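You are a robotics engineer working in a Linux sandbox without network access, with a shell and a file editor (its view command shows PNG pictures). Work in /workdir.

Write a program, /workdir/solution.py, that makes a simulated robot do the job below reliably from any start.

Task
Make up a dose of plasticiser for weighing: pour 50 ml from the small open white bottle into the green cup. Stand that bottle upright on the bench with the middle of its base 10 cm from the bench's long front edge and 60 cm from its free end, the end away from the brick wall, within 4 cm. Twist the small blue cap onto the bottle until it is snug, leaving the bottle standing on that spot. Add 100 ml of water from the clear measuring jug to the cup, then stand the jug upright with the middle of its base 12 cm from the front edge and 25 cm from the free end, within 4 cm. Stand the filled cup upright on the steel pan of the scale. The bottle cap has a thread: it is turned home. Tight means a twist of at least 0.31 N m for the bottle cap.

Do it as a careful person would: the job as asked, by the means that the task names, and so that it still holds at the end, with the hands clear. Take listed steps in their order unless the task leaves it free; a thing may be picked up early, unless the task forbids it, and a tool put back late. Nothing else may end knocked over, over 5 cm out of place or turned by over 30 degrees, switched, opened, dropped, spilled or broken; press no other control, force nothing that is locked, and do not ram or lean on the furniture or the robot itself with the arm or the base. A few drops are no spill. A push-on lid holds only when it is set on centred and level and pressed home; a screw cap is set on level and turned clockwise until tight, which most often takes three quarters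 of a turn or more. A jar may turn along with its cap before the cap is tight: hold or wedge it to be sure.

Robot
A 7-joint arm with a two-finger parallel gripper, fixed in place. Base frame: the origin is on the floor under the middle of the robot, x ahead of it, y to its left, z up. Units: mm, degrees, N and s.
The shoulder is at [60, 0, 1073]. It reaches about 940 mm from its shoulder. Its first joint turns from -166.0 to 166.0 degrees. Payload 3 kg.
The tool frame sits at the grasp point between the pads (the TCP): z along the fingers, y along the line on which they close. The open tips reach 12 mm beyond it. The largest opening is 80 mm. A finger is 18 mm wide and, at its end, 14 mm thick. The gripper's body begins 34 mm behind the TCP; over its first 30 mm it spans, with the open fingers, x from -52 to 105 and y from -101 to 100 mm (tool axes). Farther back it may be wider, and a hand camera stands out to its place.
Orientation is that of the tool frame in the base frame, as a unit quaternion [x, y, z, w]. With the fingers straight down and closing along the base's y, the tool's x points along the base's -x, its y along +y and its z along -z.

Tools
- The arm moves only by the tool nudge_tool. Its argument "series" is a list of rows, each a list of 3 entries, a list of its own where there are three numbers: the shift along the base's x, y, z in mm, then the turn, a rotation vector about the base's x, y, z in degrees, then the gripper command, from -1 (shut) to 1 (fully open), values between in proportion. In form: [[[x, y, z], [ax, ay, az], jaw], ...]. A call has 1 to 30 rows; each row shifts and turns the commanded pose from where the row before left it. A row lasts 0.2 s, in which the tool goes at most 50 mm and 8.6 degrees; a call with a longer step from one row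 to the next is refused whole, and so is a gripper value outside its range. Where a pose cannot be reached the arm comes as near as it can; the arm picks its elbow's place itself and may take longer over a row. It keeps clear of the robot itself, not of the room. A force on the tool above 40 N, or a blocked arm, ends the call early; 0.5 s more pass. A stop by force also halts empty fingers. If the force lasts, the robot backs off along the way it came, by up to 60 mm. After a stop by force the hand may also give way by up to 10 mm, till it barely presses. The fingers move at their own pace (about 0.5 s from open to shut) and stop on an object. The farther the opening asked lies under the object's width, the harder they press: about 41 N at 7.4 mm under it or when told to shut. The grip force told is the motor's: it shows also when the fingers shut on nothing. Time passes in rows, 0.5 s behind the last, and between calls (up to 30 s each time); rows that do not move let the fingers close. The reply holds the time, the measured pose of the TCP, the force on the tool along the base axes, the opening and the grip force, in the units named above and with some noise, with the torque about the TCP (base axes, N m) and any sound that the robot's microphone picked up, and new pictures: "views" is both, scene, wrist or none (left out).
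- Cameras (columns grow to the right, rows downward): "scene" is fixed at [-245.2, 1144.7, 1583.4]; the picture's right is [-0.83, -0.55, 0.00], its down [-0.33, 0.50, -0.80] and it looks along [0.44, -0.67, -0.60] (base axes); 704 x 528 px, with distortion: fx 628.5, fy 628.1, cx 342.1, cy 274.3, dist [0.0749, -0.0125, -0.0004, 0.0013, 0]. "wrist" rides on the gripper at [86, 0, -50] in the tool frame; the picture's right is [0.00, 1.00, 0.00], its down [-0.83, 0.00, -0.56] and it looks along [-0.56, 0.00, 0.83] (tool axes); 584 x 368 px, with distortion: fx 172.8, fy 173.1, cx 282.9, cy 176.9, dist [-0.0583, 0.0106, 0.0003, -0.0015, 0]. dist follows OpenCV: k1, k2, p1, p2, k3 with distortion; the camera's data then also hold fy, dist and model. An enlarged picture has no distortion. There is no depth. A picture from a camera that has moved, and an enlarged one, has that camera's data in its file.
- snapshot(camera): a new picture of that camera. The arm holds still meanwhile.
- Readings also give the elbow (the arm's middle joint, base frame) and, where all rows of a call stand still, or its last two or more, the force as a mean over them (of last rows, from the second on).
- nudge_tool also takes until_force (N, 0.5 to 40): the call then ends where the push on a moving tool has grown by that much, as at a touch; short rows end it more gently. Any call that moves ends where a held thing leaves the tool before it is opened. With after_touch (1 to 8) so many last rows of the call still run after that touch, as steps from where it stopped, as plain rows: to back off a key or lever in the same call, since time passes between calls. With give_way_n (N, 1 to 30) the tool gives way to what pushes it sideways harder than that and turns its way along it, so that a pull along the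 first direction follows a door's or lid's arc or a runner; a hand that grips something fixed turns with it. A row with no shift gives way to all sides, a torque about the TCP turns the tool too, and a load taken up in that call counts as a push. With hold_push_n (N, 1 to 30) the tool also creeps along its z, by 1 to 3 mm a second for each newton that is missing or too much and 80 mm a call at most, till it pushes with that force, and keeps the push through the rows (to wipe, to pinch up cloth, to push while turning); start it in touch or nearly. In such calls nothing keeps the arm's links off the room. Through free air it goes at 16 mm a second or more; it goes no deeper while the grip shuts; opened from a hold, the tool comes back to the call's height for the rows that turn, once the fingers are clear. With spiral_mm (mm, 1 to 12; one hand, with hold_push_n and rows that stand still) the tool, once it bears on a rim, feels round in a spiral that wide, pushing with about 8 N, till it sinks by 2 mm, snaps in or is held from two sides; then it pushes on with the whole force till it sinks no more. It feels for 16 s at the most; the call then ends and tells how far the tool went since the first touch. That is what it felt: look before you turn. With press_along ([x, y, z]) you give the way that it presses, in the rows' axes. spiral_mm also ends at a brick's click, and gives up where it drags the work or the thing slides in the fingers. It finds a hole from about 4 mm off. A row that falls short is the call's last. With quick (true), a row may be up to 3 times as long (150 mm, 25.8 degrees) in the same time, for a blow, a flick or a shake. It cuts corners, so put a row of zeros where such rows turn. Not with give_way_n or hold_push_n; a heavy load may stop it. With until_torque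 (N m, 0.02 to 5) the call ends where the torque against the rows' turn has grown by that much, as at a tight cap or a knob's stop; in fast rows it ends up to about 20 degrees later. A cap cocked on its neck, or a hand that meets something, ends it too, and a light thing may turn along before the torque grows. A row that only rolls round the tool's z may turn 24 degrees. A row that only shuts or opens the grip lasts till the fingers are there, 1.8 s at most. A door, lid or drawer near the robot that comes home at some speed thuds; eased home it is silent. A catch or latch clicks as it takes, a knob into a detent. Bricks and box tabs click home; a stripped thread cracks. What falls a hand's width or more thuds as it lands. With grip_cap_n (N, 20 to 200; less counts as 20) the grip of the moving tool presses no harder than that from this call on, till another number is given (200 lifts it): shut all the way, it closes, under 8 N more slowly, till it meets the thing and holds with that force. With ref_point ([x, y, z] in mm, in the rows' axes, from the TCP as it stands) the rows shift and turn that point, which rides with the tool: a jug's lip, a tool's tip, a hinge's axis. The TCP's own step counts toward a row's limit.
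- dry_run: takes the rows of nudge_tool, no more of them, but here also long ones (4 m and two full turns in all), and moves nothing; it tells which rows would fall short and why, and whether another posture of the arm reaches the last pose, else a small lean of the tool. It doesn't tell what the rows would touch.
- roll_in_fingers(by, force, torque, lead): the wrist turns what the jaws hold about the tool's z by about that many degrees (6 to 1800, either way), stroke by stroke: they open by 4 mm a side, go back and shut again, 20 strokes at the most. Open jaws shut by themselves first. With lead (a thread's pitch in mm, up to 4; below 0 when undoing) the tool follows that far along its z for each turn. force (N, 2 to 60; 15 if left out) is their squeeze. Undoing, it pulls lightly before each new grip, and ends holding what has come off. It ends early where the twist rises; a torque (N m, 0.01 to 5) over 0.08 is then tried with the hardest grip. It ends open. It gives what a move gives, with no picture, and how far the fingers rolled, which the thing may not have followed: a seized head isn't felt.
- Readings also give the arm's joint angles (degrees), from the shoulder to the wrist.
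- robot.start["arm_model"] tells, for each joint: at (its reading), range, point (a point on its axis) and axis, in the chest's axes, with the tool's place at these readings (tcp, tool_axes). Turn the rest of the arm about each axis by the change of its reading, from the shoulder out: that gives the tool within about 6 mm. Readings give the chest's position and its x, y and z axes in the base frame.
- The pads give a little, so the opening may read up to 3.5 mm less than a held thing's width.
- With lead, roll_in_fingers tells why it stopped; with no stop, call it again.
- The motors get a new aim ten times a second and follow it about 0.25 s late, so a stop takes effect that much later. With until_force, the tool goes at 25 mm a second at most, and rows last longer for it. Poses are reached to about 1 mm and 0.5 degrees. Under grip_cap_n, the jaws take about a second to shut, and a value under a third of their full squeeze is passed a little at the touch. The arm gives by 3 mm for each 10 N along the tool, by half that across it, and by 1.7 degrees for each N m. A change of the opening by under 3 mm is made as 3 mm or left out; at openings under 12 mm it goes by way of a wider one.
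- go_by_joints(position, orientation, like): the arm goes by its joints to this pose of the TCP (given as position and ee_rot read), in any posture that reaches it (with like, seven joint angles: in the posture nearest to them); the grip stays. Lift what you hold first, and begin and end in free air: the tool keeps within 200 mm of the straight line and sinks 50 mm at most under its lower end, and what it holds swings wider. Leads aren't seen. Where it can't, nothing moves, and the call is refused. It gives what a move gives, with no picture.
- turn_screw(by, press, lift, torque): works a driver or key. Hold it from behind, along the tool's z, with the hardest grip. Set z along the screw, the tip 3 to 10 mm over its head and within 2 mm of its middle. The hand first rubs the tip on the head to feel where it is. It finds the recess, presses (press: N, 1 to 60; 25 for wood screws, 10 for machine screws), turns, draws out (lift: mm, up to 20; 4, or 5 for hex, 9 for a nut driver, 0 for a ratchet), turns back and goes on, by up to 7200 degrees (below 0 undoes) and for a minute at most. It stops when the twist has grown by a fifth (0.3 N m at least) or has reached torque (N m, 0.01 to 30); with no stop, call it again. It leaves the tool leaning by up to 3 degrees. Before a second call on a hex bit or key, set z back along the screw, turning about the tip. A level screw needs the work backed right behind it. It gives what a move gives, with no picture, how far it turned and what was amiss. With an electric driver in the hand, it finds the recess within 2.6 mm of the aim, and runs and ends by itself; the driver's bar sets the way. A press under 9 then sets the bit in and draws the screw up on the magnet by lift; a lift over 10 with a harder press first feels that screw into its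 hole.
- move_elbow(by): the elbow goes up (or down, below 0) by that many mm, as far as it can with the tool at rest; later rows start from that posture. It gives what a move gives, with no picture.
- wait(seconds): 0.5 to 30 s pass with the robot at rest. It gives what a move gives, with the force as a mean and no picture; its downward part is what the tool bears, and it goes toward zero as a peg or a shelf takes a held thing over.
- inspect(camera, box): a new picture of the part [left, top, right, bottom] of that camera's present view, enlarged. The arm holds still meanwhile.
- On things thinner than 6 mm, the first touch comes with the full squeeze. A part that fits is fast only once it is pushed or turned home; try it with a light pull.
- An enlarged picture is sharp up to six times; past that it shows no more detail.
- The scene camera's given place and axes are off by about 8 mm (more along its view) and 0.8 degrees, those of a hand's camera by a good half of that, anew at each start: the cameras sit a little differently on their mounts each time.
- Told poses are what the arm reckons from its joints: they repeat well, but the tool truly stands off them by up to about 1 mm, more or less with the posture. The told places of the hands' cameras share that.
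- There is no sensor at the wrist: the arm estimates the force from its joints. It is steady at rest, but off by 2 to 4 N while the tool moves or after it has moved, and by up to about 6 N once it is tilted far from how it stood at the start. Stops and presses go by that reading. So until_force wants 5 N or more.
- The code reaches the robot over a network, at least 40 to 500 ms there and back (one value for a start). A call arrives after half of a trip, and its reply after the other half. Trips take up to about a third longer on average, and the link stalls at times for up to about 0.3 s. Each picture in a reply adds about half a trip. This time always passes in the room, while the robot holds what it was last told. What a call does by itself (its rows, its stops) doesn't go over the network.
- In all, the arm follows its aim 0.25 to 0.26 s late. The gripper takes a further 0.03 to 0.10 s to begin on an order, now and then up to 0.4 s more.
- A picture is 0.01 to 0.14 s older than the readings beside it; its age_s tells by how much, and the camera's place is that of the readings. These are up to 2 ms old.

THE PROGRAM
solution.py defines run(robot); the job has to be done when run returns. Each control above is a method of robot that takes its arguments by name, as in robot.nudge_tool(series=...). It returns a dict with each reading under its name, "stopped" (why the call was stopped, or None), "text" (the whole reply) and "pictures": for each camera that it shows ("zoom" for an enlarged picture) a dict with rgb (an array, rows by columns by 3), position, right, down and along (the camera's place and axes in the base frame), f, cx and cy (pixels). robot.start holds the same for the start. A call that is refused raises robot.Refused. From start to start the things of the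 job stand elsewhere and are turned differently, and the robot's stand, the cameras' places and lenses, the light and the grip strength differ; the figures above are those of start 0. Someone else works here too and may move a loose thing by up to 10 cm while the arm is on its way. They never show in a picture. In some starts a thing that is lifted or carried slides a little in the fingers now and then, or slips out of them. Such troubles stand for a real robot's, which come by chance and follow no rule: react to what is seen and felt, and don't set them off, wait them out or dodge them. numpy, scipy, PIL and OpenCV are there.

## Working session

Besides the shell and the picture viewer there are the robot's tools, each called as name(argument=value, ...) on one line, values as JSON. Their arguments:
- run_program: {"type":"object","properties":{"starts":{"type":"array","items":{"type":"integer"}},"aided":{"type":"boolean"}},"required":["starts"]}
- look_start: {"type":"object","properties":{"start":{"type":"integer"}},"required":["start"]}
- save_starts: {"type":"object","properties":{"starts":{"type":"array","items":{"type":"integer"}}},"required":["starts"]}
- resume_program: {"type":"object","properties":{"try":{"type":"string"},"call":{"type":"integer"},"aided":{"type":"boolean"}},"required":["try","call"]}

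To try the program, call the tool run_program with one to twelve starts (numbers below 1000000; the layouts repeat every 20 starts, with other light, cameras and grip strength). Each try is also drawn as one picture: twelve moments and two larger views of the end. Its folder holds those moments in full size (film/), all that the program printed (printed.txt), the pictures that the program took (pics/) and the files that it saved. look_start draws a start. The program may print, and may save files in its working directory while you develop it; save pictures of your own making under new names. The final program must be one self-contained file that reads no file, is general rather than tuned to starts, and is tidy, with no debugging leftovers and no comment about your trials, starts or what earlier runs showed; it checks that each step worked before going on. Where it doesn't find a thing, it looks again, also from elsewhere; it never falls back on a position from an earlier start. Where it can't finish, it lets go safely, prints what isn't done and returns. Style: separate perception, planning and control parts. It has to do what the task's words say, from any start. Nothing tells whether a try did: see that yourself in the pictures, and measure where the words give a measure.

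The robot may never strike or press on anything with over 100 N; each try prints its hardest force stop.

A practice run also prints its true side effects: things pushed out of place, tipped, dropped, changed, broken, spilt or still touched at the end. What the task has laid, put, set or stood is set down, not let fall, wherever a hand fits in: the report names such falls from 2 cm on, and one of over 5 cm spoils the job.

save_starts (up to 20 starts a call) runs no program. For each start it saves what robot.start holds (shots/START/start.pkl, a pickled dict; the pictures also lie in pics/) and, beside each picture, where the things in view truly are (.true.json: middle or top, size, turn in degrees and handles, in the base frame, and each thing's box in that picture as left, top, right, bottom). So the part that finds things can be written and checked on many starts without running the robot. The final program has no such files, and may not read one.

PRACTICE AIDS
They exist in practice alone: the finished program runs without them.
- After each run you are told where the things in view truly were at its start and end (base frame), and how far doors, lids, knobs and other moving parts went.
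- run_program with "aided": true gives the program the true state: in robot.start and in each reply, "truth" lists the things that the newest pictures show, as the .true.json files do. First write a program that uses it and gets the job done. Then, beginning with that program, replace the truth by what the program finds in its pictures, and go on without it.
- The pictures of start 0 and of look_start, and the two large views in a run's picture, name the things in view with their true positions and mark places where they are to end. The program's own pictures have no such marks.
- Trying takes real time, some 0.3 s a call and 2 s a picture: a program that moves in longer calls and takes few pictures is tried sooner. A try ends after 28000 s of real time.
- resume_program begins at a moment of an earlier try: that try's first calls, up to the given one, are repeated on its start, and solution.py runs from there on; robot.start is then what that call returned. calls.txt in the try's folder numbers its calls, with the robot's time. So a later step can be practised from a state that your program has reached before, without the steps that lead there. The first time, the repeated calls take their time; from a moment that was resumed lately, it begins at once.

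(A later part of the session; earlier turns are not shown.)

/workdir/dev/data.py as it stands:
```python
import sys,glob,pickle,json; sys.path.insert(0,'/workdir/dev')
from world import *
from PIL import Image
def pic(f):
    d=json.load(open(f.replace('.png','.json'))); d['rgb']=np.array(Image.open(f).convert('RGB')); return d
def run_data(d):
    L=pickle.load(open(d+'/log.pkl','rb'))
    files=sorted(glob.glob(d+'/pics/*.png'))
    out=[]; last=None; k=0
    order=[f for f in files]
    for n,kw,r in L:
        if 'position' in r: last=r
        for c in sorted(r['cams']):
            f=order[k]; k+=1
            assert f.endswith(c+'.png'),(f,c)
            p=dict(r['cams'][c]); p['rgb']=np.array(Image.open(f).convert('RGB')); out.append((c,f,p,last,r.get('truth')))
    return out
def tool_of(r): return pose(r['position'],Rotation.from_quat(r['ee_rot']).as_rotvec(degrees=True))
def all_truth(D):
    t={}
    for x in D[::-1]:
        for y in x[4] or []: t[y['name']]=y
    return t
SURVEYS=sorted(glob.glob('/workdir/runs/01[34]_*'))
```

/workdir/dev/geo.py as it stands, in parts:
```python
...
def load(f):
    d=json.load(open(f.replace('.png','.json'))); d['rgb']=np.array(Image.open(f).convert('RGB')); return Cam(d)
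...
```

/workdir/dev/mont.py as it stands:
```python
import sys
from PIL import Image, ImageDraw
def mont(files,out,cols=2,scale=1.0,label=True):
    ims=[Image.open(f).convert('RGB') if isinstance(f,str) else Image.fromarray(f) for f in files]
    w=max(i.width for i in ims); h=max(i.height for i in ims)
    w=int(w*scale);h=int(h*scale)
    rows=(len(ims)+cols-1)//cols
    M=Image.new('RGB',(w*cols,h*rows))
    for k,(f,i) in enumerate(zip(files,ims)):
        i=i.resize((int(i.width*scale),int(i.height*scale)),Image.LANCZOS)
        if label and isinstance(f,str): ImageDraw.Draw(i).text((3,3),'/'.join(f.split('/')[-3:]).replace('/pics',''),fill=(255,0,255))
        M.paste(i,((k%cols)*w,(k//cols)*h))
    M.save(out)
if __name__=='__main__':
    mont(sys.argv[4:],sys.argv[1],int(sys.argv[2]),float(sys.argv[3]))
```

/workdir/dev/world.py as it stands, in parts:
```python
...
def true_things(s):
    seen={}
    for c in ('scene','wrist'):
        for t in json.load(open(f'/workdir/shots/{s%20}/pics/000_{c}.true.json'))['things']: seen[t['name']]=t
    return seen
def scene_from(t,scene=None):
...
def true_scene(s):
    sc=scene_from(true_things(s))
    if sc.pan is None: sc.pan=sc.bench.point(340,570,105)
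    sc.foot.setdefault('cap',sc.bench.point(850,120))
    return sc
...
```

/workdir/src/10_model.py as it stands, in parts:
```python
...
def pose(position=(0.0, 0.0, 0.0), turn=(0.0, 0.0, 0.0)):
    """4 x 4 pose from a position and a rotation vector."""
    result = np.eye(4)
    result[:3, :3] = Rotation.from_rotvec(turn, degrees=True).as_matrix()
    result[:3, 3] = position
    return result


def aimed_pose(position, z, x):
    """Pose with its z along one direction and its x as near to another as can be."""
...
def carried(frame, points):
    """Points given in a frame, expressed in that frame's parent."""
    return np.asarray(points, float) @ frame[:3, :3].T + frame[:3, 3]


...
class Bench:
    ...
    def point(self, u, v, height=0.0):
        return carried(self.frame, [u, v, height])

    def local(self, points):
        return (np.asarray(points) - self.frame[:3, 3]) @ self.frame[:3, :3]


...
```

```bash
cd /workdir && ls runs/014_start21/pics && python3 dev/mont.py /tmp/a.png 3 0.9 $(ls runs/014_start21/pics/*.png)
```

```text
000_scene.json
000_scene.png
000_wrist.json
000_wrist.png
002_wrist.json
002_wrist.png
003_zoom.json
003_zoom.png
007_wrist.json
007_wrist.png
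008_zoom.json
008_zoom.png
011_wrist.json
011_wrist.png
015_wrist.json
015_wrist.png
016_zoom.json
016_zoom.png
020_wrist.json
020_wrist.png
021_zoom.json
021_zoom.png
023_wrist.json
023_wrist.png
024_zoom.json
024_zoom.png
```

View /tmp/a.png

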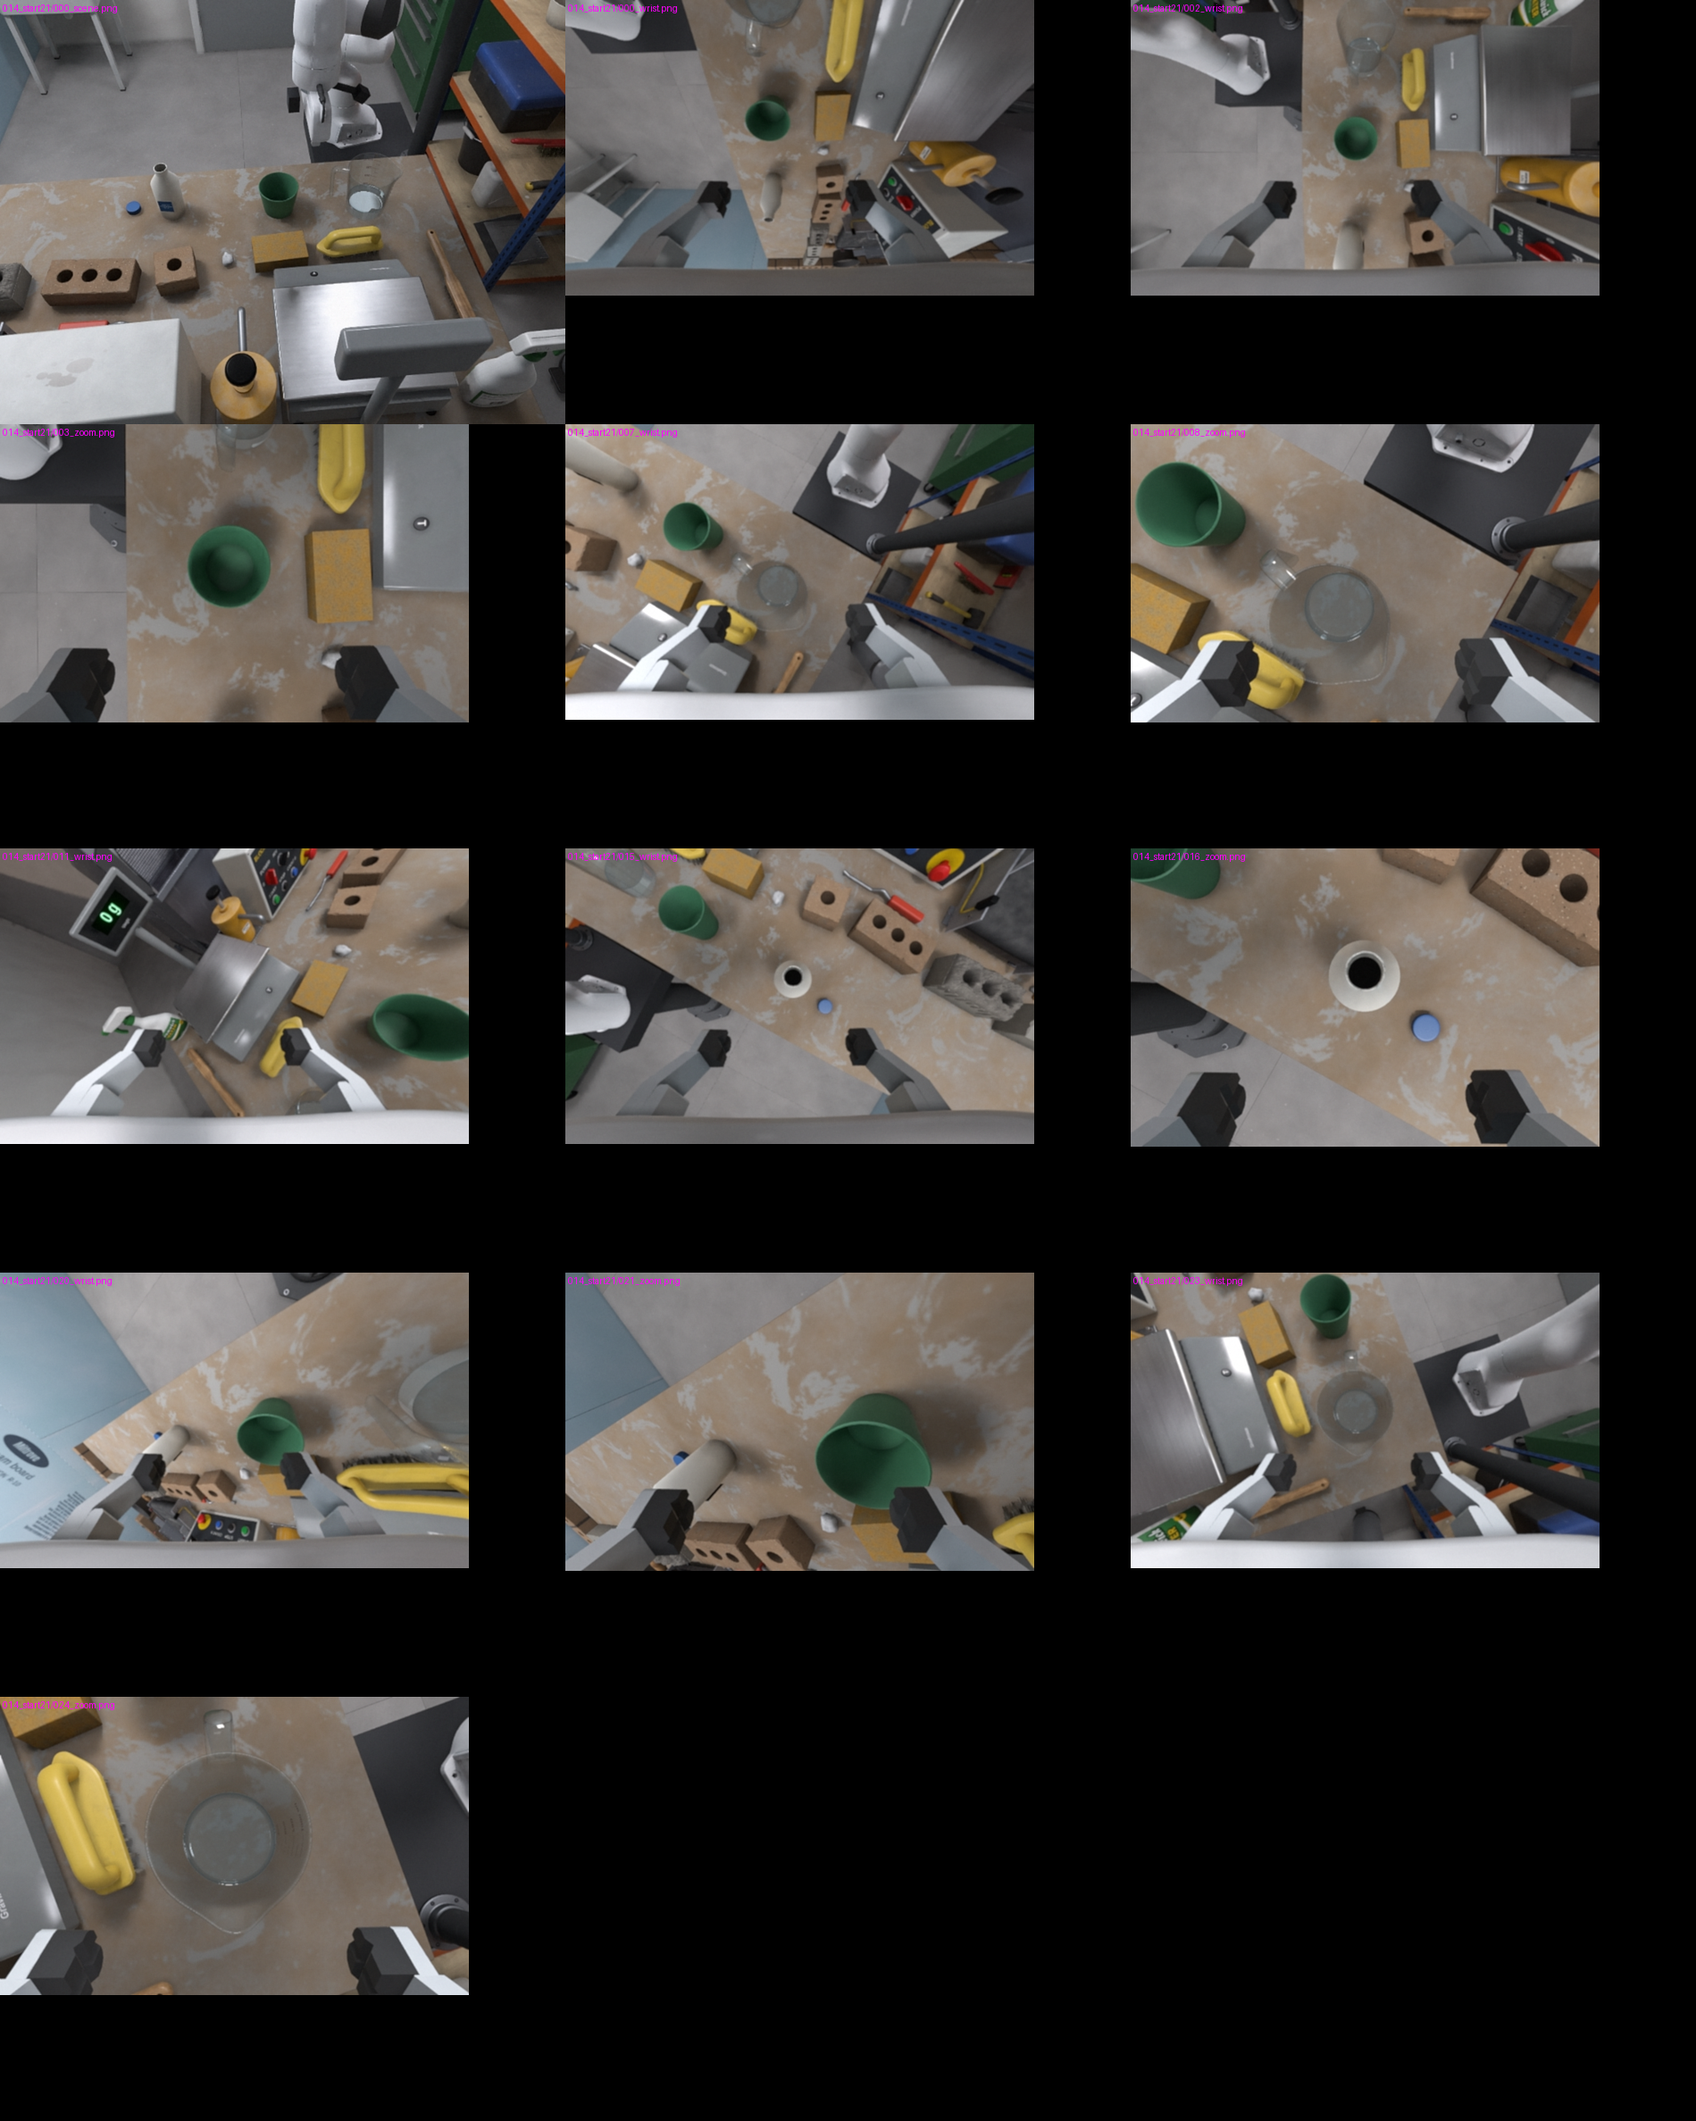

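View /workdir/start0/pics/000_scene.png

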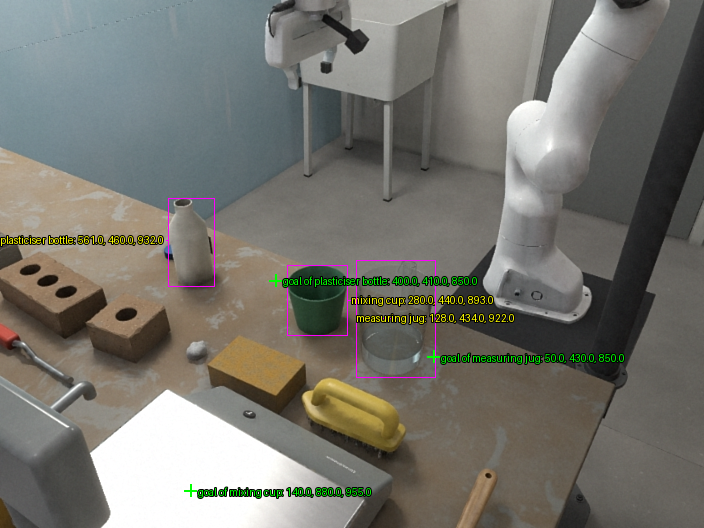

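```bash
cd /workdir && cat > /tmp/t.py <<'E'
import sys; sys.path.insert(0,'/workdir/dev')
from data import *
np.set_printoptions(precision=1,suppress=True,linewidth=200)
for s in range(20):
    t=true_things(s); sc=true_scene(s); st=pickle.load(open(f'shots/{s}/start.pkl','rb'))
    p=t.get('bench scale pan')
    print(s,sc.bench.yaw,sc.bench.local([60,0,850])[:2],st['chest position'],p and (sc.bench.local(p['top']),p['yaw'],p['size']), 'start',sc.bench.local(st['position']))
print(true_things(0))
E
python3 /tmp/t.py; python3 dev/mont.py /tmp/a.png 5 0.55 $(for i in $(seq 0 19); do echo shots/$i/pics/000_scene.png; done)
```

```text
0 0.0 [ 260. -310.] [0.1, 0.1, 1072.7] (array([340., 570., 105.]), 0.0, [296.0, 220.0]) start [611.3 -52.8 370.9]
1 0.0 [ 210. -260.] [0.1, -0.0, 1072.9] (array([340., 582., 105.]), 0.0, [296.0, 220.0]) start [ 551.8 -199.8  390.3]
2 0.0 [ 260. -260.] [-0.1, -0.0, 1073.0] (array([340., 594., 105.]), 0.0, [296.0, 220.0]) start [266.8 220.1 420.2]
3 0.0 [ 210. -310.] [0.0, -0.1, 1072.9] (array([340., 580., 105.]), 0.0, [296.0, 220.0]) start [550.9 -36.4 407.2]
4 -90.0 [ 200. -150.] [-0.1, -0.0, 1072.8] (array([340., 558., 105.]), -90.0, [296.0, 220.0]) start [374.6 184.7 390.5]
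5 0.0 [ 260. -310.] [-0.1, 0.0, 1073.0] (array([340., 556., 105.]), 0.0, [296.0, 220.0]) start [ 639.4 -181.4  366. ]
6 0.0 [ 310. -210.] [0.1, 0.1, 1073.0] (array([340., 570., 105.]), 0.0, [296.0, 220.0]) start [514.1 171.9 333.4]
7 0.0 [ 210. -310.] [-0.1, 0.1, 1073.1] (array([340., 570., 105.]), 0.0, [296.0, 220.0]) start [125.9 172.3 332.8]
8 0.0 [ 260. -310.] [0.0, 0.0, 1072.9] (array([340., 570., 105.]), 0.0, [296.0, 220.0]) start [151.8  74.1 330.7]
9 0.0 [ 310. -260.] [0.0, 0.0, 1073.2] (array([340., 580., 105.]), 0.0, [296.0, 220.0]) start [549.8  16.2 317.7]
10 0.0 [ 210. -210.] [0.2, -0.1, 1073.0] (array([340., 553., 105.]), 0.0, [296.0, 220.0]) start [186.8 298.8 336.9]
11 -45.0 [ 292.6 -167.7] [0.2, -0.2, 1072.9] (array([340.7, 550.7, 105. ]), -45.0, [296.0, 220.0]) start [451.6 149.4 338.3]
12 0.0 [ 210. -260.] [0.0, -0.1, 1073.0] (array([340., 594., 105.]), 0.0, [296.0, 220.0]) start [203.6 208.5 416.6]
13 0.0 [ 260. -310.] [-0.1, -0.1, 1073.0] (array([340., 570., 105.]), 0.0, [296.0, 220.0]) start [402.7 212.4 392.2]
14 0.0 [ 260. -310.] [-0.2, 0.1, 1073.1] (array([340., 570., 105.]), 0.0, [296.0, 220.0]) start [465.7 -23.5 341.1]
15 -45.0 [ 592.4 -268.1] [0.1, -0.1, 1073.0] (array([340., 550., 105.]), -45.0, [296.0, 220.0]) start [296.2  18.5 389.8]
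16 0.0 [ 260. -260.] [-0.0, 0.2, 1073.0] (array([340., 593., 105.]), 0.0, [296.0, 220.0]) start [ 563.8 -170.1  400.7]
17 0.0 [ 260. -310.] [0.0, 0.2, 1073.1] (array([340., 570., 105.]), 0.0, [296.0, 220.0]) start [427.3  32.2 383. ]
18 0.0 [ 260. -260.] [0.1, 0.0, 1073.1] (array([340., 570., 105.]), 0.0, [296.0, 220.0]) start [577.  -72.3 332.3]
19 0.0 [ 210. -210.] [-0.0, -0.1, 1072.9] (array([340., 554., 105.]), 0.0, [296.0, 220.0]) start [283.1 266.1 369.9]
{'plasticiser bottle': {'name': 'plasticiser bottle', 'centre': [561.0, 460.0, 932.0], 'size': [70.0, 70.0, 165.0], 'yaw': -5.0, 'tilt': 0, 'foot_top_z': [850.0, 1015.0], 'box': [343, 154, 390, 212]}, 'mixing cup': {'name': 'mixing cup', 'centre': [280.0, 440.0, 893.0], 'size': [104.0, 101.0, 85.0], 'yaw': 0.0, 'tilt': 0, 'foot_top_z': [850.0, 935.0], 'box': [353, -10, 437, 76]}, 'front of the bench': {'name': 'front of the bench', 'top': [700.0, 440.0, 850.0], 'size': [1680.0, 220.0], 'yaw': 0.0}, 'measuring jug': {'name': 'measuring jug', 'centre': [128.0, 434.0, 922.0], 'size': [173.0, 120.0, 145.0], 'yaw': -76.0, 'tilt': 0, 'foot_top_z': [850.0, 995.0], 'handles': [[148.0, 356.0, 930.0]]}, 'bench scale pan': {'name': 'bench scale pan', 'top': [140.0, 880.0, 955.0], 'size': [296.0, 220.0], 'yaw': 0.0}}
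```

View /tmp/a.png

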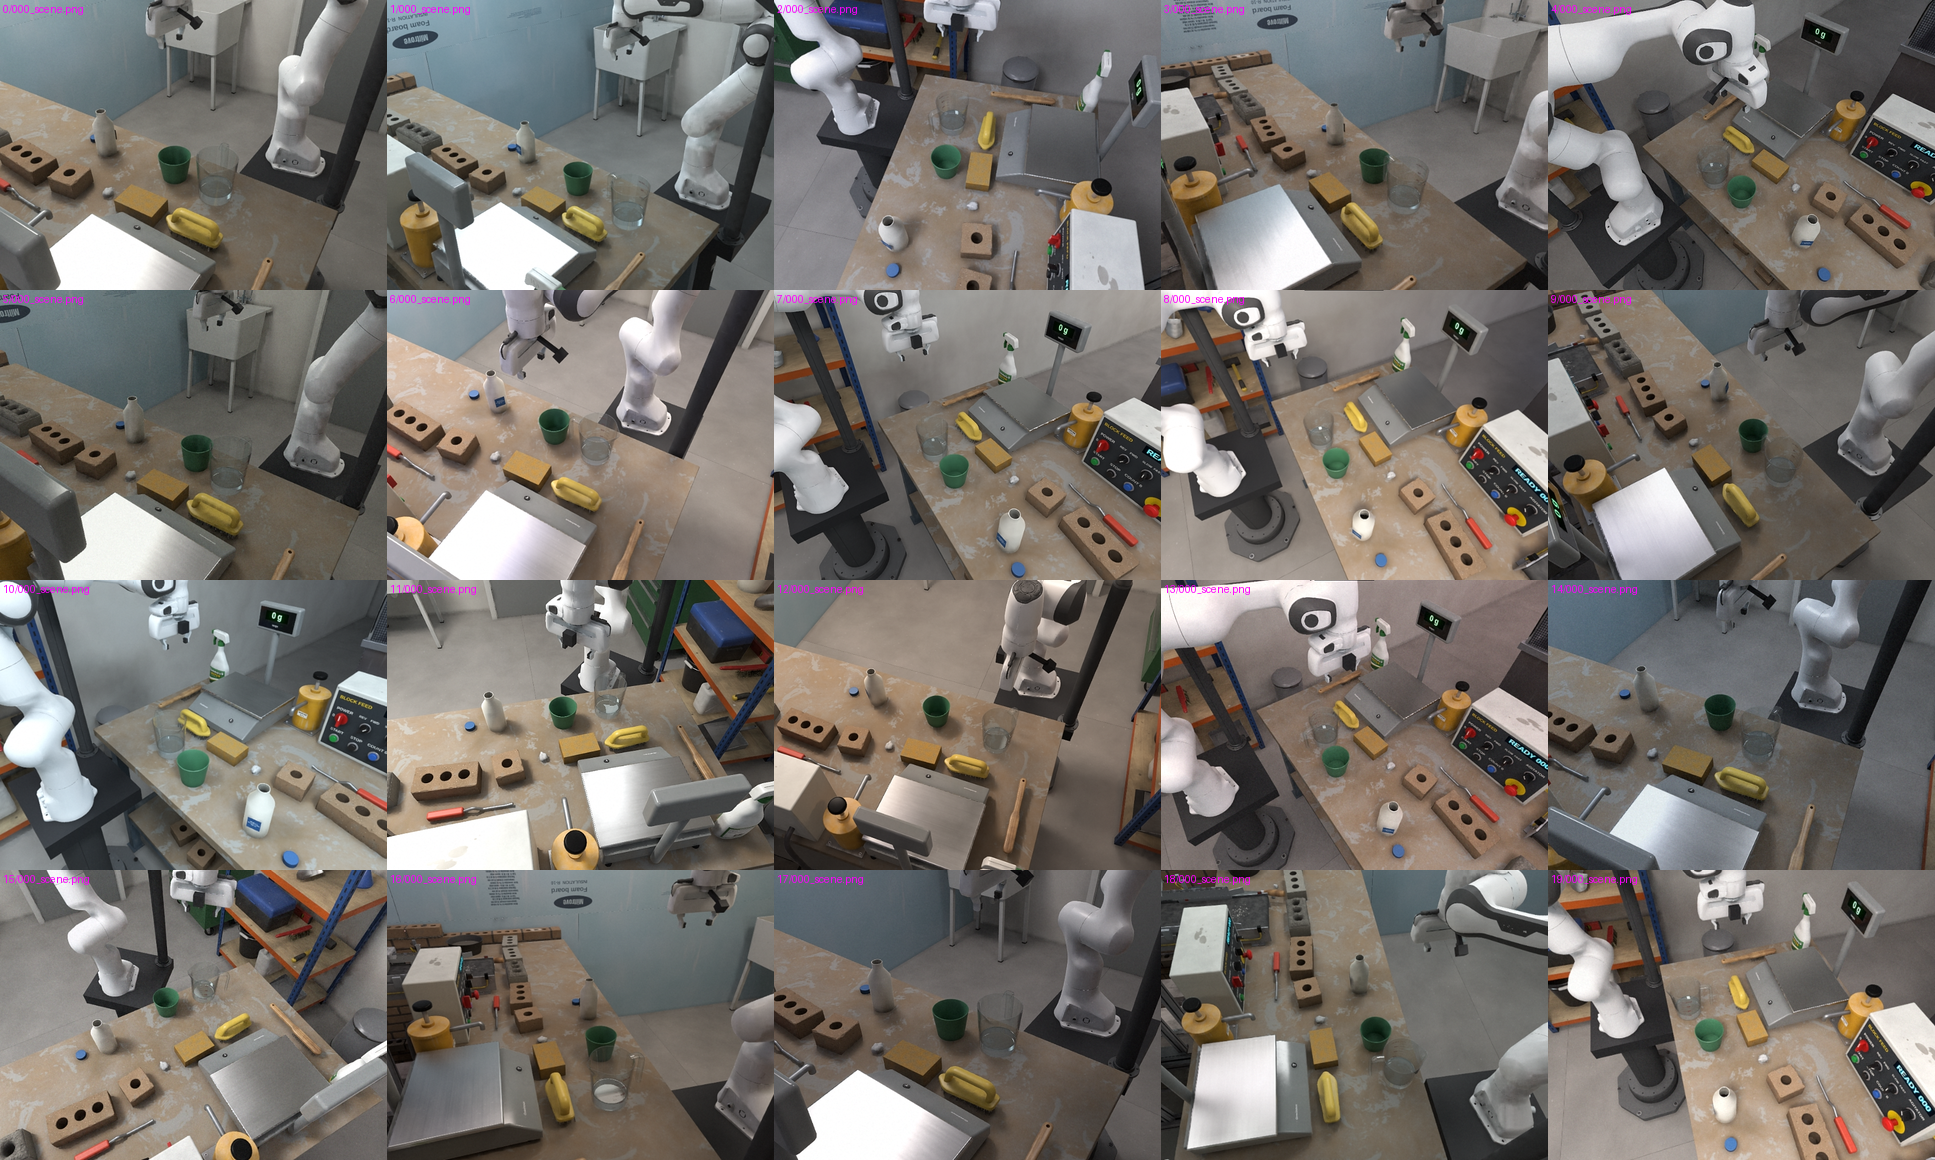

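```bash
cd /workdir && cat > src/20_view.py <<'E'


# ======================================================================================
# Perception
# ======================================================================================


class View:
    """A picture with its camera. The pictures of the hand's camera share one mount correction."""

    def __init__(self, picture, mount=None, tool=None, gap=0.0):
        self.told = aimed_pose(picture["position"], picture["along"], np.array(picture["right"], float))
        self.mount = mount
        self.lens = np.array([[picture["f"], 0.0, picture["cx"]],
                              [0.0, picture.get("fy", picture["f"]), picture["cy"]], [0.0, 0.0, 1.0]])
        self.dist = np.array(picture.get("dist", np.zeros(5)), float)
        levels = np.log(cv2.GaussianBlur(picture["rgb"].astype(np.float32), (0, 0), 0.7) + 8.0)
        self.hidden = np.zeros(levels.shape[:2], bool) if tool is None else self.hand_mask(levels.shape, tool, gap)
        levels[self.hidden] = np.nan
        red, green, blue = np.moveaxis(levels, 2, 0)
        self.channels = {"light": (red + green + blue) / 3.0, "pale": blue, "tan": red - blue,
                         "green": np.minimum(green - red, 2.0 * (green - blue) + 0.3),
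                         "blue": np.minimum(blue - red, 2.0 * (blue - green) + 0.1)}

    @property
    def frame(self):
        return self.told if self.mount is None else self.told @ self.mount.correction

    @property
    def eye(self):
        return self.frame[:3, 3]

    def grain(self, point):
        """How many mm a pixel spans at a point."""
        return float(np.linalg.norm(point - self.eye)) / self.lens[0, 0]

    def hand_mask(self, shape, tool, gap):
        """The pixels that the fingers and the palm may cover."""
        columns, rows = np.meshgrid(np.arange(0, shape[1], 4) + 1.5, np.arange(0, shape[0], 4) + 1.5)
        camera = np.linalg.inv(tool) @ self.told
        rays = self.bearings(np.dstack([columns, rows])) @ camera[:3, :3].T
        hit = np.zeros(rows.shape, bool)
        for side in (-1.0, 1.0):
            for low, high in (((-14, gap / 2 - 5, -18), (15, gap / 2 + 22, 17)),
                              ((-16, gap / 2 - 3, -50), (18, gap / 2 + 32, -12)),
                              ((-35, 0, -110), (37, 110, -35))):
                spans = (np.array([low, high]) * [1.0, side, 1.0] - camera[:3, 3])[:, None, None] / (rays + 1e-9)
                hit |= np.maximum(spans.min(0).max(-1), 0.0) < spans.max(0).min(-1)
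        return np.kron(hit, np.ones((4, 4), bool))[:shape[0], :shape[1]]

    def bearings(self, pixels):
        """Rays through pixels in the camera's own axes."""
        flat = cv2.undistortPoints(np.reshape(pixels, (-1, 1, 2)).astype(float), self.lens, self.dist)
        return np.column_stack([flat[:, 0], np.ones(len(flat))]).reshape(np.shape(pixels)[:-1] + (3,))

    def on_plane(self, pixels, z):
        rays = self.bearings(pixels) @ self.frame[:3, :3].T
        return self.eye + rays * ((z - self.eye[2]) / rays[..., 2:])

    def project(self, points):
        local = (points - self.eye) @ self.frame[:3, :3]
        depth = np.maximum(local[..., 2], 1e-3)
        x, y = local[..., 0] / depth, local[..., 1] / depth
        r2 = np.minimum(x * x + y * y, 6.0)
        k1, k2, p1, p2, k3 = self.dist
        gain = 1.0 + r2 * (k1 + r2 * (k2 + r2 * k3))
        x, y = (x * gain + 2 * p1 * x * y + p2 * (r2 + 2 * x * x), y * gain + p1 * (r2 + 2 * y * y) + 2 * p2 * x * y)
        pixels = np.stack([x, y], -1) * np.diag(self.lens)[:2] + self.lens[:2, 2]
        return np.where((r2 < 6.0)[..., None] & (local[..., 2:] > 1.0), pixels, -100.0)

    def sample(self, channel, points):
        """A channel's values where these points show; NaN where they don't."""
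        pixels = self.project(points)
        return map_coordinates(self.channels[channel], [pixels[..., 1], pixels[..., 0]], order=1, cval=np.nan)


def grid(frame, xs, ys):
    """Points of a frame's level plane, rows along y and columns along x."""
    x, y = np.meshgrid(xs, ys)
    return carried(frame, np.dstack([x, y, np.zeros_like(x)]))


def smoothed(chart, sigma):
    """Gaussian mean of a chart that has gaps."""
    known = np.isfinite(chart)
    total, weight = (cv2.GaussianBlur(layer.astype(np.float32), (0, 0), sigma)
                     for layer in (np.where(known, chart, 0.0), known))
    return np.where(known, total / np.maximum(weight, 1e-6), np.nan)


class Mount:
    """How the hand's camera sits off its told place, learnt from the marks on the bench top."""

    PATCH, REACH, GRAIN = 12, 11, 1.5       # half a patch and how far it is sought, in cells; mm a cell

    def __init__(self):
        self.error = np.zeros(6)
        self.correction = np.eye(4)
        self.views = []
        self.links = []

    def chart(self, view, bench):
        points = grid(bench.frame, np.arange(0.0, 1100.0, self.GRAIN), np.arange(0.0, 300.0, self.GRAIN))
        chart = view.sample("pale", points)
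        drop = view.eye - points
        chart[np.linalg.norm(drop, axis=2) ** 2 / drop[..., 2] / view.lens[0, 0] > 3.2] = np.nan
        return points, (smoothed(chart, 0.8) - smoothed(chart, 5.0)).astype(np.float32)

    def matches(self, first, second):
        """Cells of one chart and where the other shows the same marks."""
        half, wide = self.PATCH, self.PATCH + self.REACH
        usable = [cv2.erode(np.isfinite(chart).astype(np.uint8), np.ones((2 * size + 1,) * 2, np.uint8), borderValue=0)
                  for chart, size in ((first, half), (second, wide))]
        pairs = []
        for row, column in np.argwhere((usable[0] & usable[1])[::half, ::half]) * half:
            fit = cv2.matchTemplate(second[row - wide:row + wide + 1, column - wide:column + wide + 1],
                                    first[row - half:row + half + 1, column - half:column + half + 1],
                                    cv2.TM_CCOEFF_NORMED)
            i, j = np.unravel_index(np.argmax(fit), fit.shape)
            if fit[i, j] < 0.75 or not (0 < i < 2 * self.REACH and 0 < j < 2 * self.REACH):
                continue
            top = fit[i - 1:i + 2, j - 1:j + 2]
            mixed = (top[0, 0] + top[2, 2] - top[0, 2] - top[2, 0]) / 4.0
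            bend = np.array([[top[0, 1] + top[2, 1] - 2 * top[1, 1], mixed], [mixed, top[1, 0] + top[1, 2] - 2 * top[1, 1]]])
            if np.linalg.eigvalsh(bend).max() < -0.04:
                fine = -np.linalg.solve(bend, [(top[2, 1] - top[0, 1]) / 2.0, (top[1, 2] - top[1, 0]) / 2.0])
                pairs.append([[row, column], [row + i - self.REACH + fine[0], column + j - self.REACH + fine[1]]])
        return np.reshape(pairs, (-1, 2, 2))

    def learn(self, views, bench):
        """Match these views with the earlier ones and with each other, then fit the mount anew."""
        charts = [self.chart(view, bench)[1] for view in self.views]
        for view in views:
            chart = self.chart(view, bench)[1]
            for other, other_chart in zip(self.views, charts):
                cells = self.matches(other_chart, chart) if np.abs(other.told - view.told).max() > 0.05 else []
                if len(cells) >= 4:
                    points = carried(bench.frame, np.dstack([cells[..., ::-1] * self.GRAIN, 0.0 * cells[..., 0]]))
                    self.links.append([(each.told, each.bearings(each.project(points[:, k])))
                                       for k, each in enumerate((other, view))])
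            self.views.append(view)
            charts.append(chart)
        for loss, scale in (("soft_l1", 1.0), ("cauchy", 0.4)):
            self.error = least_squares(self.misfit, self.error, loss=loss, f_scale=scale).x
        self.correction = pose(self.error[:3], self.error[3:])

    def misfit(self, error):
        """How far the two sightings of each mark lie apart on the bench, and a pull toward no error."""
        parts = [error / [8.0, 8.0, 8.0, 1.0, 1.0, 1.0] * 0.3]
        for link in self.links:
            places = []
            for told, bearings in link:
                frame = told @ pose(error[:3], error[3:])
                rays = bearings @ frame[:3, :3].T
                places.append(frame[:2, 3] + rays[:, :2] * (BENCH_Z - frame[2, 3]) / rays[:, 2:])
            parts.append((places[0] - places[1]).ravel())
        return np.concatenate(parts)
E
cat >> dev/data.py <<'E'
def views_of(d,mount=None):
    D=run_data(d); out=[]
    for c,f,p,r,t in D:
        v=View(p) if c=='scene' else View(p,mount,tool_of(r),r['finger_gap'])
        v.kind=c; v.file=f; v.rgb=p['rgb']; out.append(v)
    return out,scene_from(all_truth(D))
np.set_printoptions(precision=2,suppress=True,linewidth=200)
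E
cat > /tmp/t.py <<'E'
import sys,time; sys.path.insert(0,'/workdir/dev')
from data import *
ims=[]
for d in SURVEYS:
    m=Mount(); V,sc=views_of(d,m)
    t0=time.time()
    m.learn([v for v in V if v.kind!='scene'],sc.bench); t1=time.time()-t0
    r=m.misfit(m.error)[6:]
    m2=Mount(); 
    for v in V: v.mount=m2
    m2.learn([v for v in V if v.kind=='zoom'][:3],sc.bench)
    print(d[-7:],m.error,len(r)//2,np.median(abs(r)).round(2),round(t1,1),'|',m2.error-m.error,sum(len(l[0][1]) for l in m2.links))
    v=V[2]; im=v.rgb.copy(); im[v.hidden]=im[v.hidden]//2+np.array([100,0,0],np.uint8); ims.append(im)
cv2.imwrite('/tmp/a.png',np.vstack([np.hstack(ims[i:i+3]) for i in range(0,12,3)])[...,::-1])
E
python3 /tmp/t.py
```

```text
start24 [ 1.53 -1.9   3.94 -0.06  0.25 -0.06] 745 0.37 2.3 | [ 0.99 -1.5  -0.18 -0.16 -0.13  0.04] 25
start35 [ 1.84 -0.09 -0.8  -0.07  0.41  0.24] 2717 0.35 2.5 | [ 0.18  0.03 -0.45  0.04 -0.06 -0.01] 113
start21 [ 2.56  6.01  7.08 -0.57  0.47  0.28] 1925 0.35 3.2 | [-3.59 -2.03  1.45  0.01  0.14 -0.56] 97
start22 [  0.6   -1.07 -10.99   0.25   0.06  -0.61] 1822 0.32 2.3 | [-1.06 -0.37  0.82 -0.04  0.08 -0.  ] 128
start23 [ 0.79  1.25  0.99 -0.08 -0.08  0.19] 2035 0.33 2.8 | [ 0.12  0.67 -0.22  0.11 -0.02  0.02] 109
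start26 [ 1.73 -1.39  1.8   0.77  0.09  0.05] 1817 0.42 2.4 | [-0.19  0.42 -0.42  0.07  0.02 -0.02] 86
start27 [ -3.86   3.09 -11.69   0.35  -0.11  -0.3 ] 1311 0.49 3.1 | [ 1.82 -0.81 -1.04 -0.08 -0.17 -0.04] 87
start29 [ 1.75 -1.   -1.01 -0.43 -0.52 -0.17] 1991 0.4 3.1 | [-0.21  0.51 -0.08  0.08  0.    0.02] 107
start31 [-3.3  -2.55  2.42  0.43  0.06  0.31] 2368 0.4 3.7 | [ 1.17 -0.41 -0.26 -0.03 -0.16 -0.01] 83
start32 [ 0.32  0.02 -3.19 -0.14  0.27  0.07] 2328 0.31 2.8 | [ 0.05 -0.29 -0.25 -0.01 -0.03  0.  ] 107
start38 [-1.25 -0.63  6.28  0.19  0.45 -0.07] 1121 0.42 4.1 | [-0.51 -0.98 -0.17 -0.13  0.07  0.  ] 86
start39 [ 1.18  7.09 -0.45  0.14  0.41  0.12] 1950 0.38 2.0 | [-0.07  0.32  0.01  0.08 -0.03  0.02] 91
```

View /tmp/a.png

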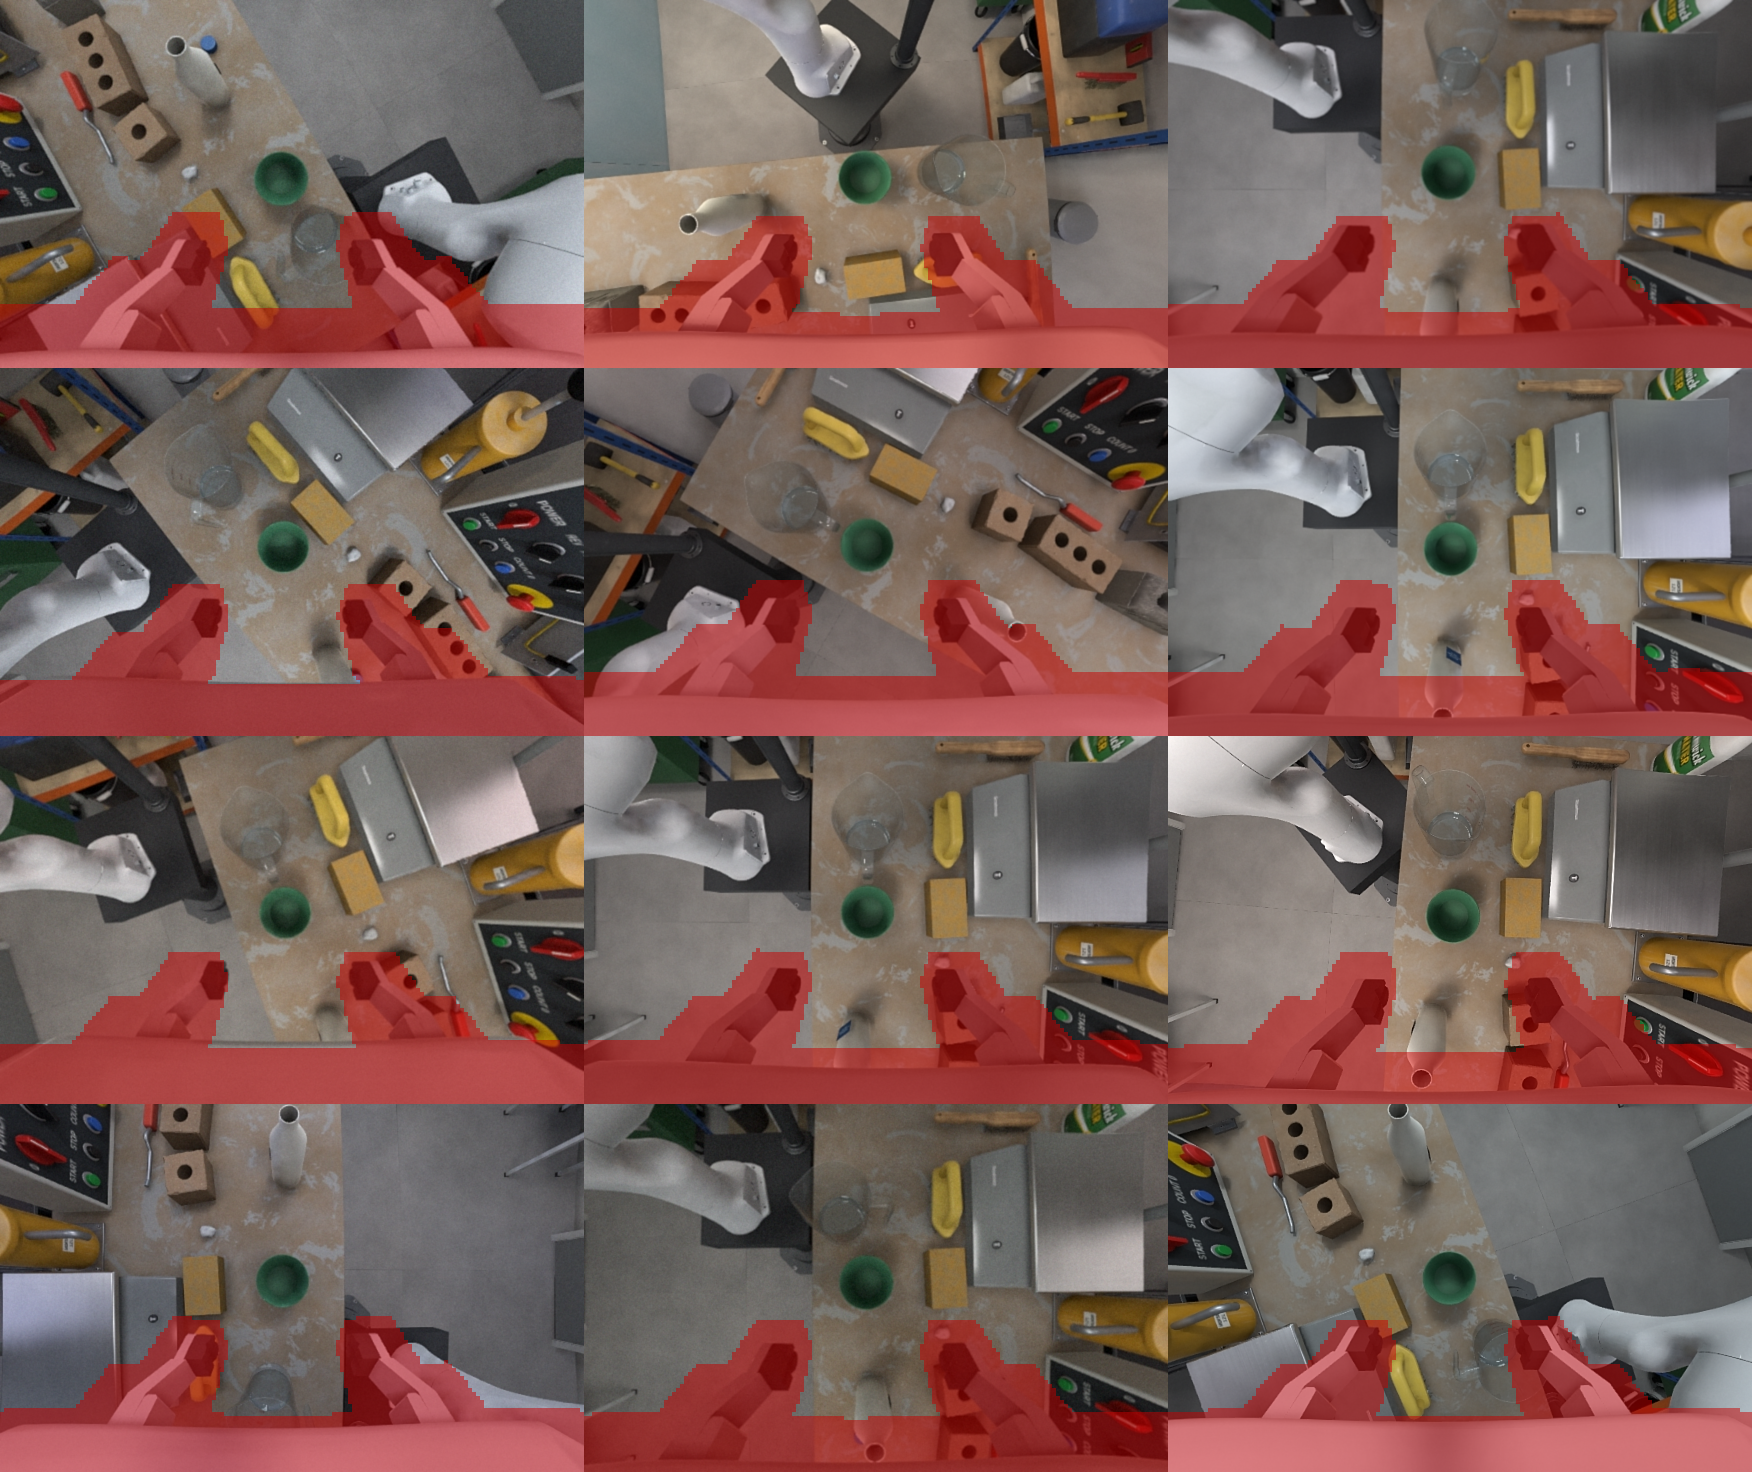

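```bash
cd /workdir && cat > /tmp/t.py <<'E'
import sys,time; sys.path.insert(0,'/workdir/dev')
from data import *
for d in SURVEYS[:6]:
    m=Mount(); V,sc=views_of(d,m)
    m.learn([v for v in V if v.kind=='zoom'],sc.bench)
    def mis(e):
        parts=[e[:6]/[8,8,8,1,1,1]*.3,e[6:]*.1]
        for link in m.links:
            pl=[]
            for told,b in link:
                fr=told@pose(e[:3],e[3:6]); b=b.copy(); b[:,:2]*=1+e[6]/100+e[7]/100*(b[:,:2]**2).sum(1,keepdims=True)
                rays=b@fr[:3,:3].T; pl.append(fr[:2,3]+rays[:,:2]*(850+e[8]-fr[2,3])/rays[:,2:])
            parts.append((pl[0]-pl[1]).ravel())
        return np.concatenate(parts)
    e=least_squares(mis,np.r_[m.error,0,0,0],loss='cauchy',f_scale=.4).x
    print(d[-7:],m.error,np.median(abs(m.misfit(m.error))).round(2),e,np.median(abs(mis(e))).round(2))
    r=m.misfit(m.error)[6:]; k=0
    s=''
    for l in m.links:
        n=len(l[0][1]); x=r[k:k+2*n].reshape(-1,2); k+=2*n; s+=f' [{n} {np.median(x,0)} {np.median(abs(x-np.median(x,0))):.2f}]'
    print('   ',s)
E
python3 /tmp/t.py
```

```text
start24 [ 1.33 -2.31  3.81 -0.1   0.27 -0.03] 0.2 [ 1.52 -2.69  4.41 -0.13  0.25 -0.05  0.08 -0.11 -0.52] 0.19
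     [5 [0.26 0.24] 0.23] [20 [ 0.09 -0.01] 0.16] [58 [ 0.16 -0.04] 0.19] [32 [ 0.03 -0.13] 0.11] [12 [-0.11 -0.06] 0.32] [28 [-0.15 -0.3 ] 0.22] [10 [ 0.23 -0.25] 0.35]
start35 [ 1.55  0.58 -0.99  0.02  0.41  0.15] 0.2 [ 1.63 -0.63  0.18 -0.11  0.41  0.21  0.12 -0.06 -1.01] 0.14
     [85 [0.15 0.03] 0.14] [17 [0.34 0.35] 0.11] [11 [0.34 0.18] 0.17] [87 [0.27 0.15] 0.21] [53 [ 0.12 -0.01] 0.22] [61 [ 0.48 -0.1 ] 0.12] [49 [0.18 0.18] 0.16] [116 [-0.03  0.06] 0.14] [29 [0.05 0.27] 0.13]
start21 [ 1.42  6.2   6.58 -0.55  0.62  0.32] 0.18 [ 2.88  4.88  8.17 -0.7   0.49  0.29  0.16 -0.14 -1.58] 0.13
     [97 [-0.08 -0.08] 0.11] [103 [0.14 0.03] 0.19] [9 [0.38 0.37] 0.05] [47 [ 0.   -0.05] 0.10] [64 [ 0.59 -0.08] 0.23] [6 [ 0.08 -0.52] 0.06]
start22 [  1.02  -2.16 -10.3    0.1   -0.03  -0.61] 0.21 [ 1.21 -2.43 -9.59  0.08 -0.05 -0.64  0.14 -0.07 -0.33] 0.22
     [101 [0.18 0.09] 0.21] [27 [0.1  0.19] 0.12] [105 [0.   0.15] 0.14] [72 [ 0.07 -0.02] 0.12] [66 [-0.2   0.26] 0.17] [22 [0.25 0.51] 0.28] [60 [-0.35  0.57] 0.24] [5 [0.01 0.17] 0.21]
start23 [ 0.23  1.64  0.8  -0.01 -0.02  0.19] 0.17 [ 0.38  1.51  1.68 -0.02 -0.03  0.18  0.24 -0.11 -0.17] 0.16
     [69 [0.04 0.01] 0.21] [40 [0.06 0.08] 0.16] [76 [0.02 0.01] 0.12] [24 [ 0.32 -0.06] 0.09] [67 [0.1  0.02] 0.14] [45 [ 0.3  -0.07] 0.25] [44 [0.49 0.03] 0.22] [23 [ 0.06 -0.05] 0.11]
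start26 [ 1.1  -1.14  1.69  0.82  0.14  0.  ] 0.22 [ 1.65 -1.82  4.4   0.74  0.09 -0.01  0.58 -0.01 -0.76] 0.15
     [31 [ 0.01 -0.41] 0.17] [45 [-0.11 -0.16] 0.07] [10 [-0.16 -0.05] 0.16] [79 [0.2  0.01] 0.11] [23 [0.3  0.31] 0.10] [50 [0.2  0.23] 0.13] [23 [-0.11  0.09] 0.24] [60 [0.09 0.45] 0.21] [9 [-0.42  0.64] 0.37]
```

```bash
cd /workdir && cat > /tmp/t.py <<'E'
import sys,time; sys.path.insert(0,'/workdir/dev')
from data import *
A=[];B=[]
for d in SURVEYS:
    m=Mount(); V,sc=views_of(d,m); Z=[v for v in V if v.kind=='zoom']
    m.learn(Z,sc.bench)
    pickle.dump(m.error,open(d+'/mount.pkl','wb'))
    def chart(v,c,z,R,n=320):
        P=grid(pose(c+z*UP,[0,0,sc.bench.yaw]),np.linspace(-R,R,n),np.linspace(R,-R,n)); p=v.project(P).astype(np.float32)
        return cv2.remap(v.rgb,p[...,0],p[...,1],cv2.INTER_CUBIC)
    A.append(chart(Z[2],sc.foot['bottle'],165,45)); B.append(chart(Z[-1],sc.foot['jug'],145,115))
I=A+B
cv2.imwrite('/tmp/a.png',np.vstack([np.hstack(I[i:i+6]) for i in range(0,24,6)])[...,::-1])
E
python3 /tmp/t.py
```

```text
(no output)
```

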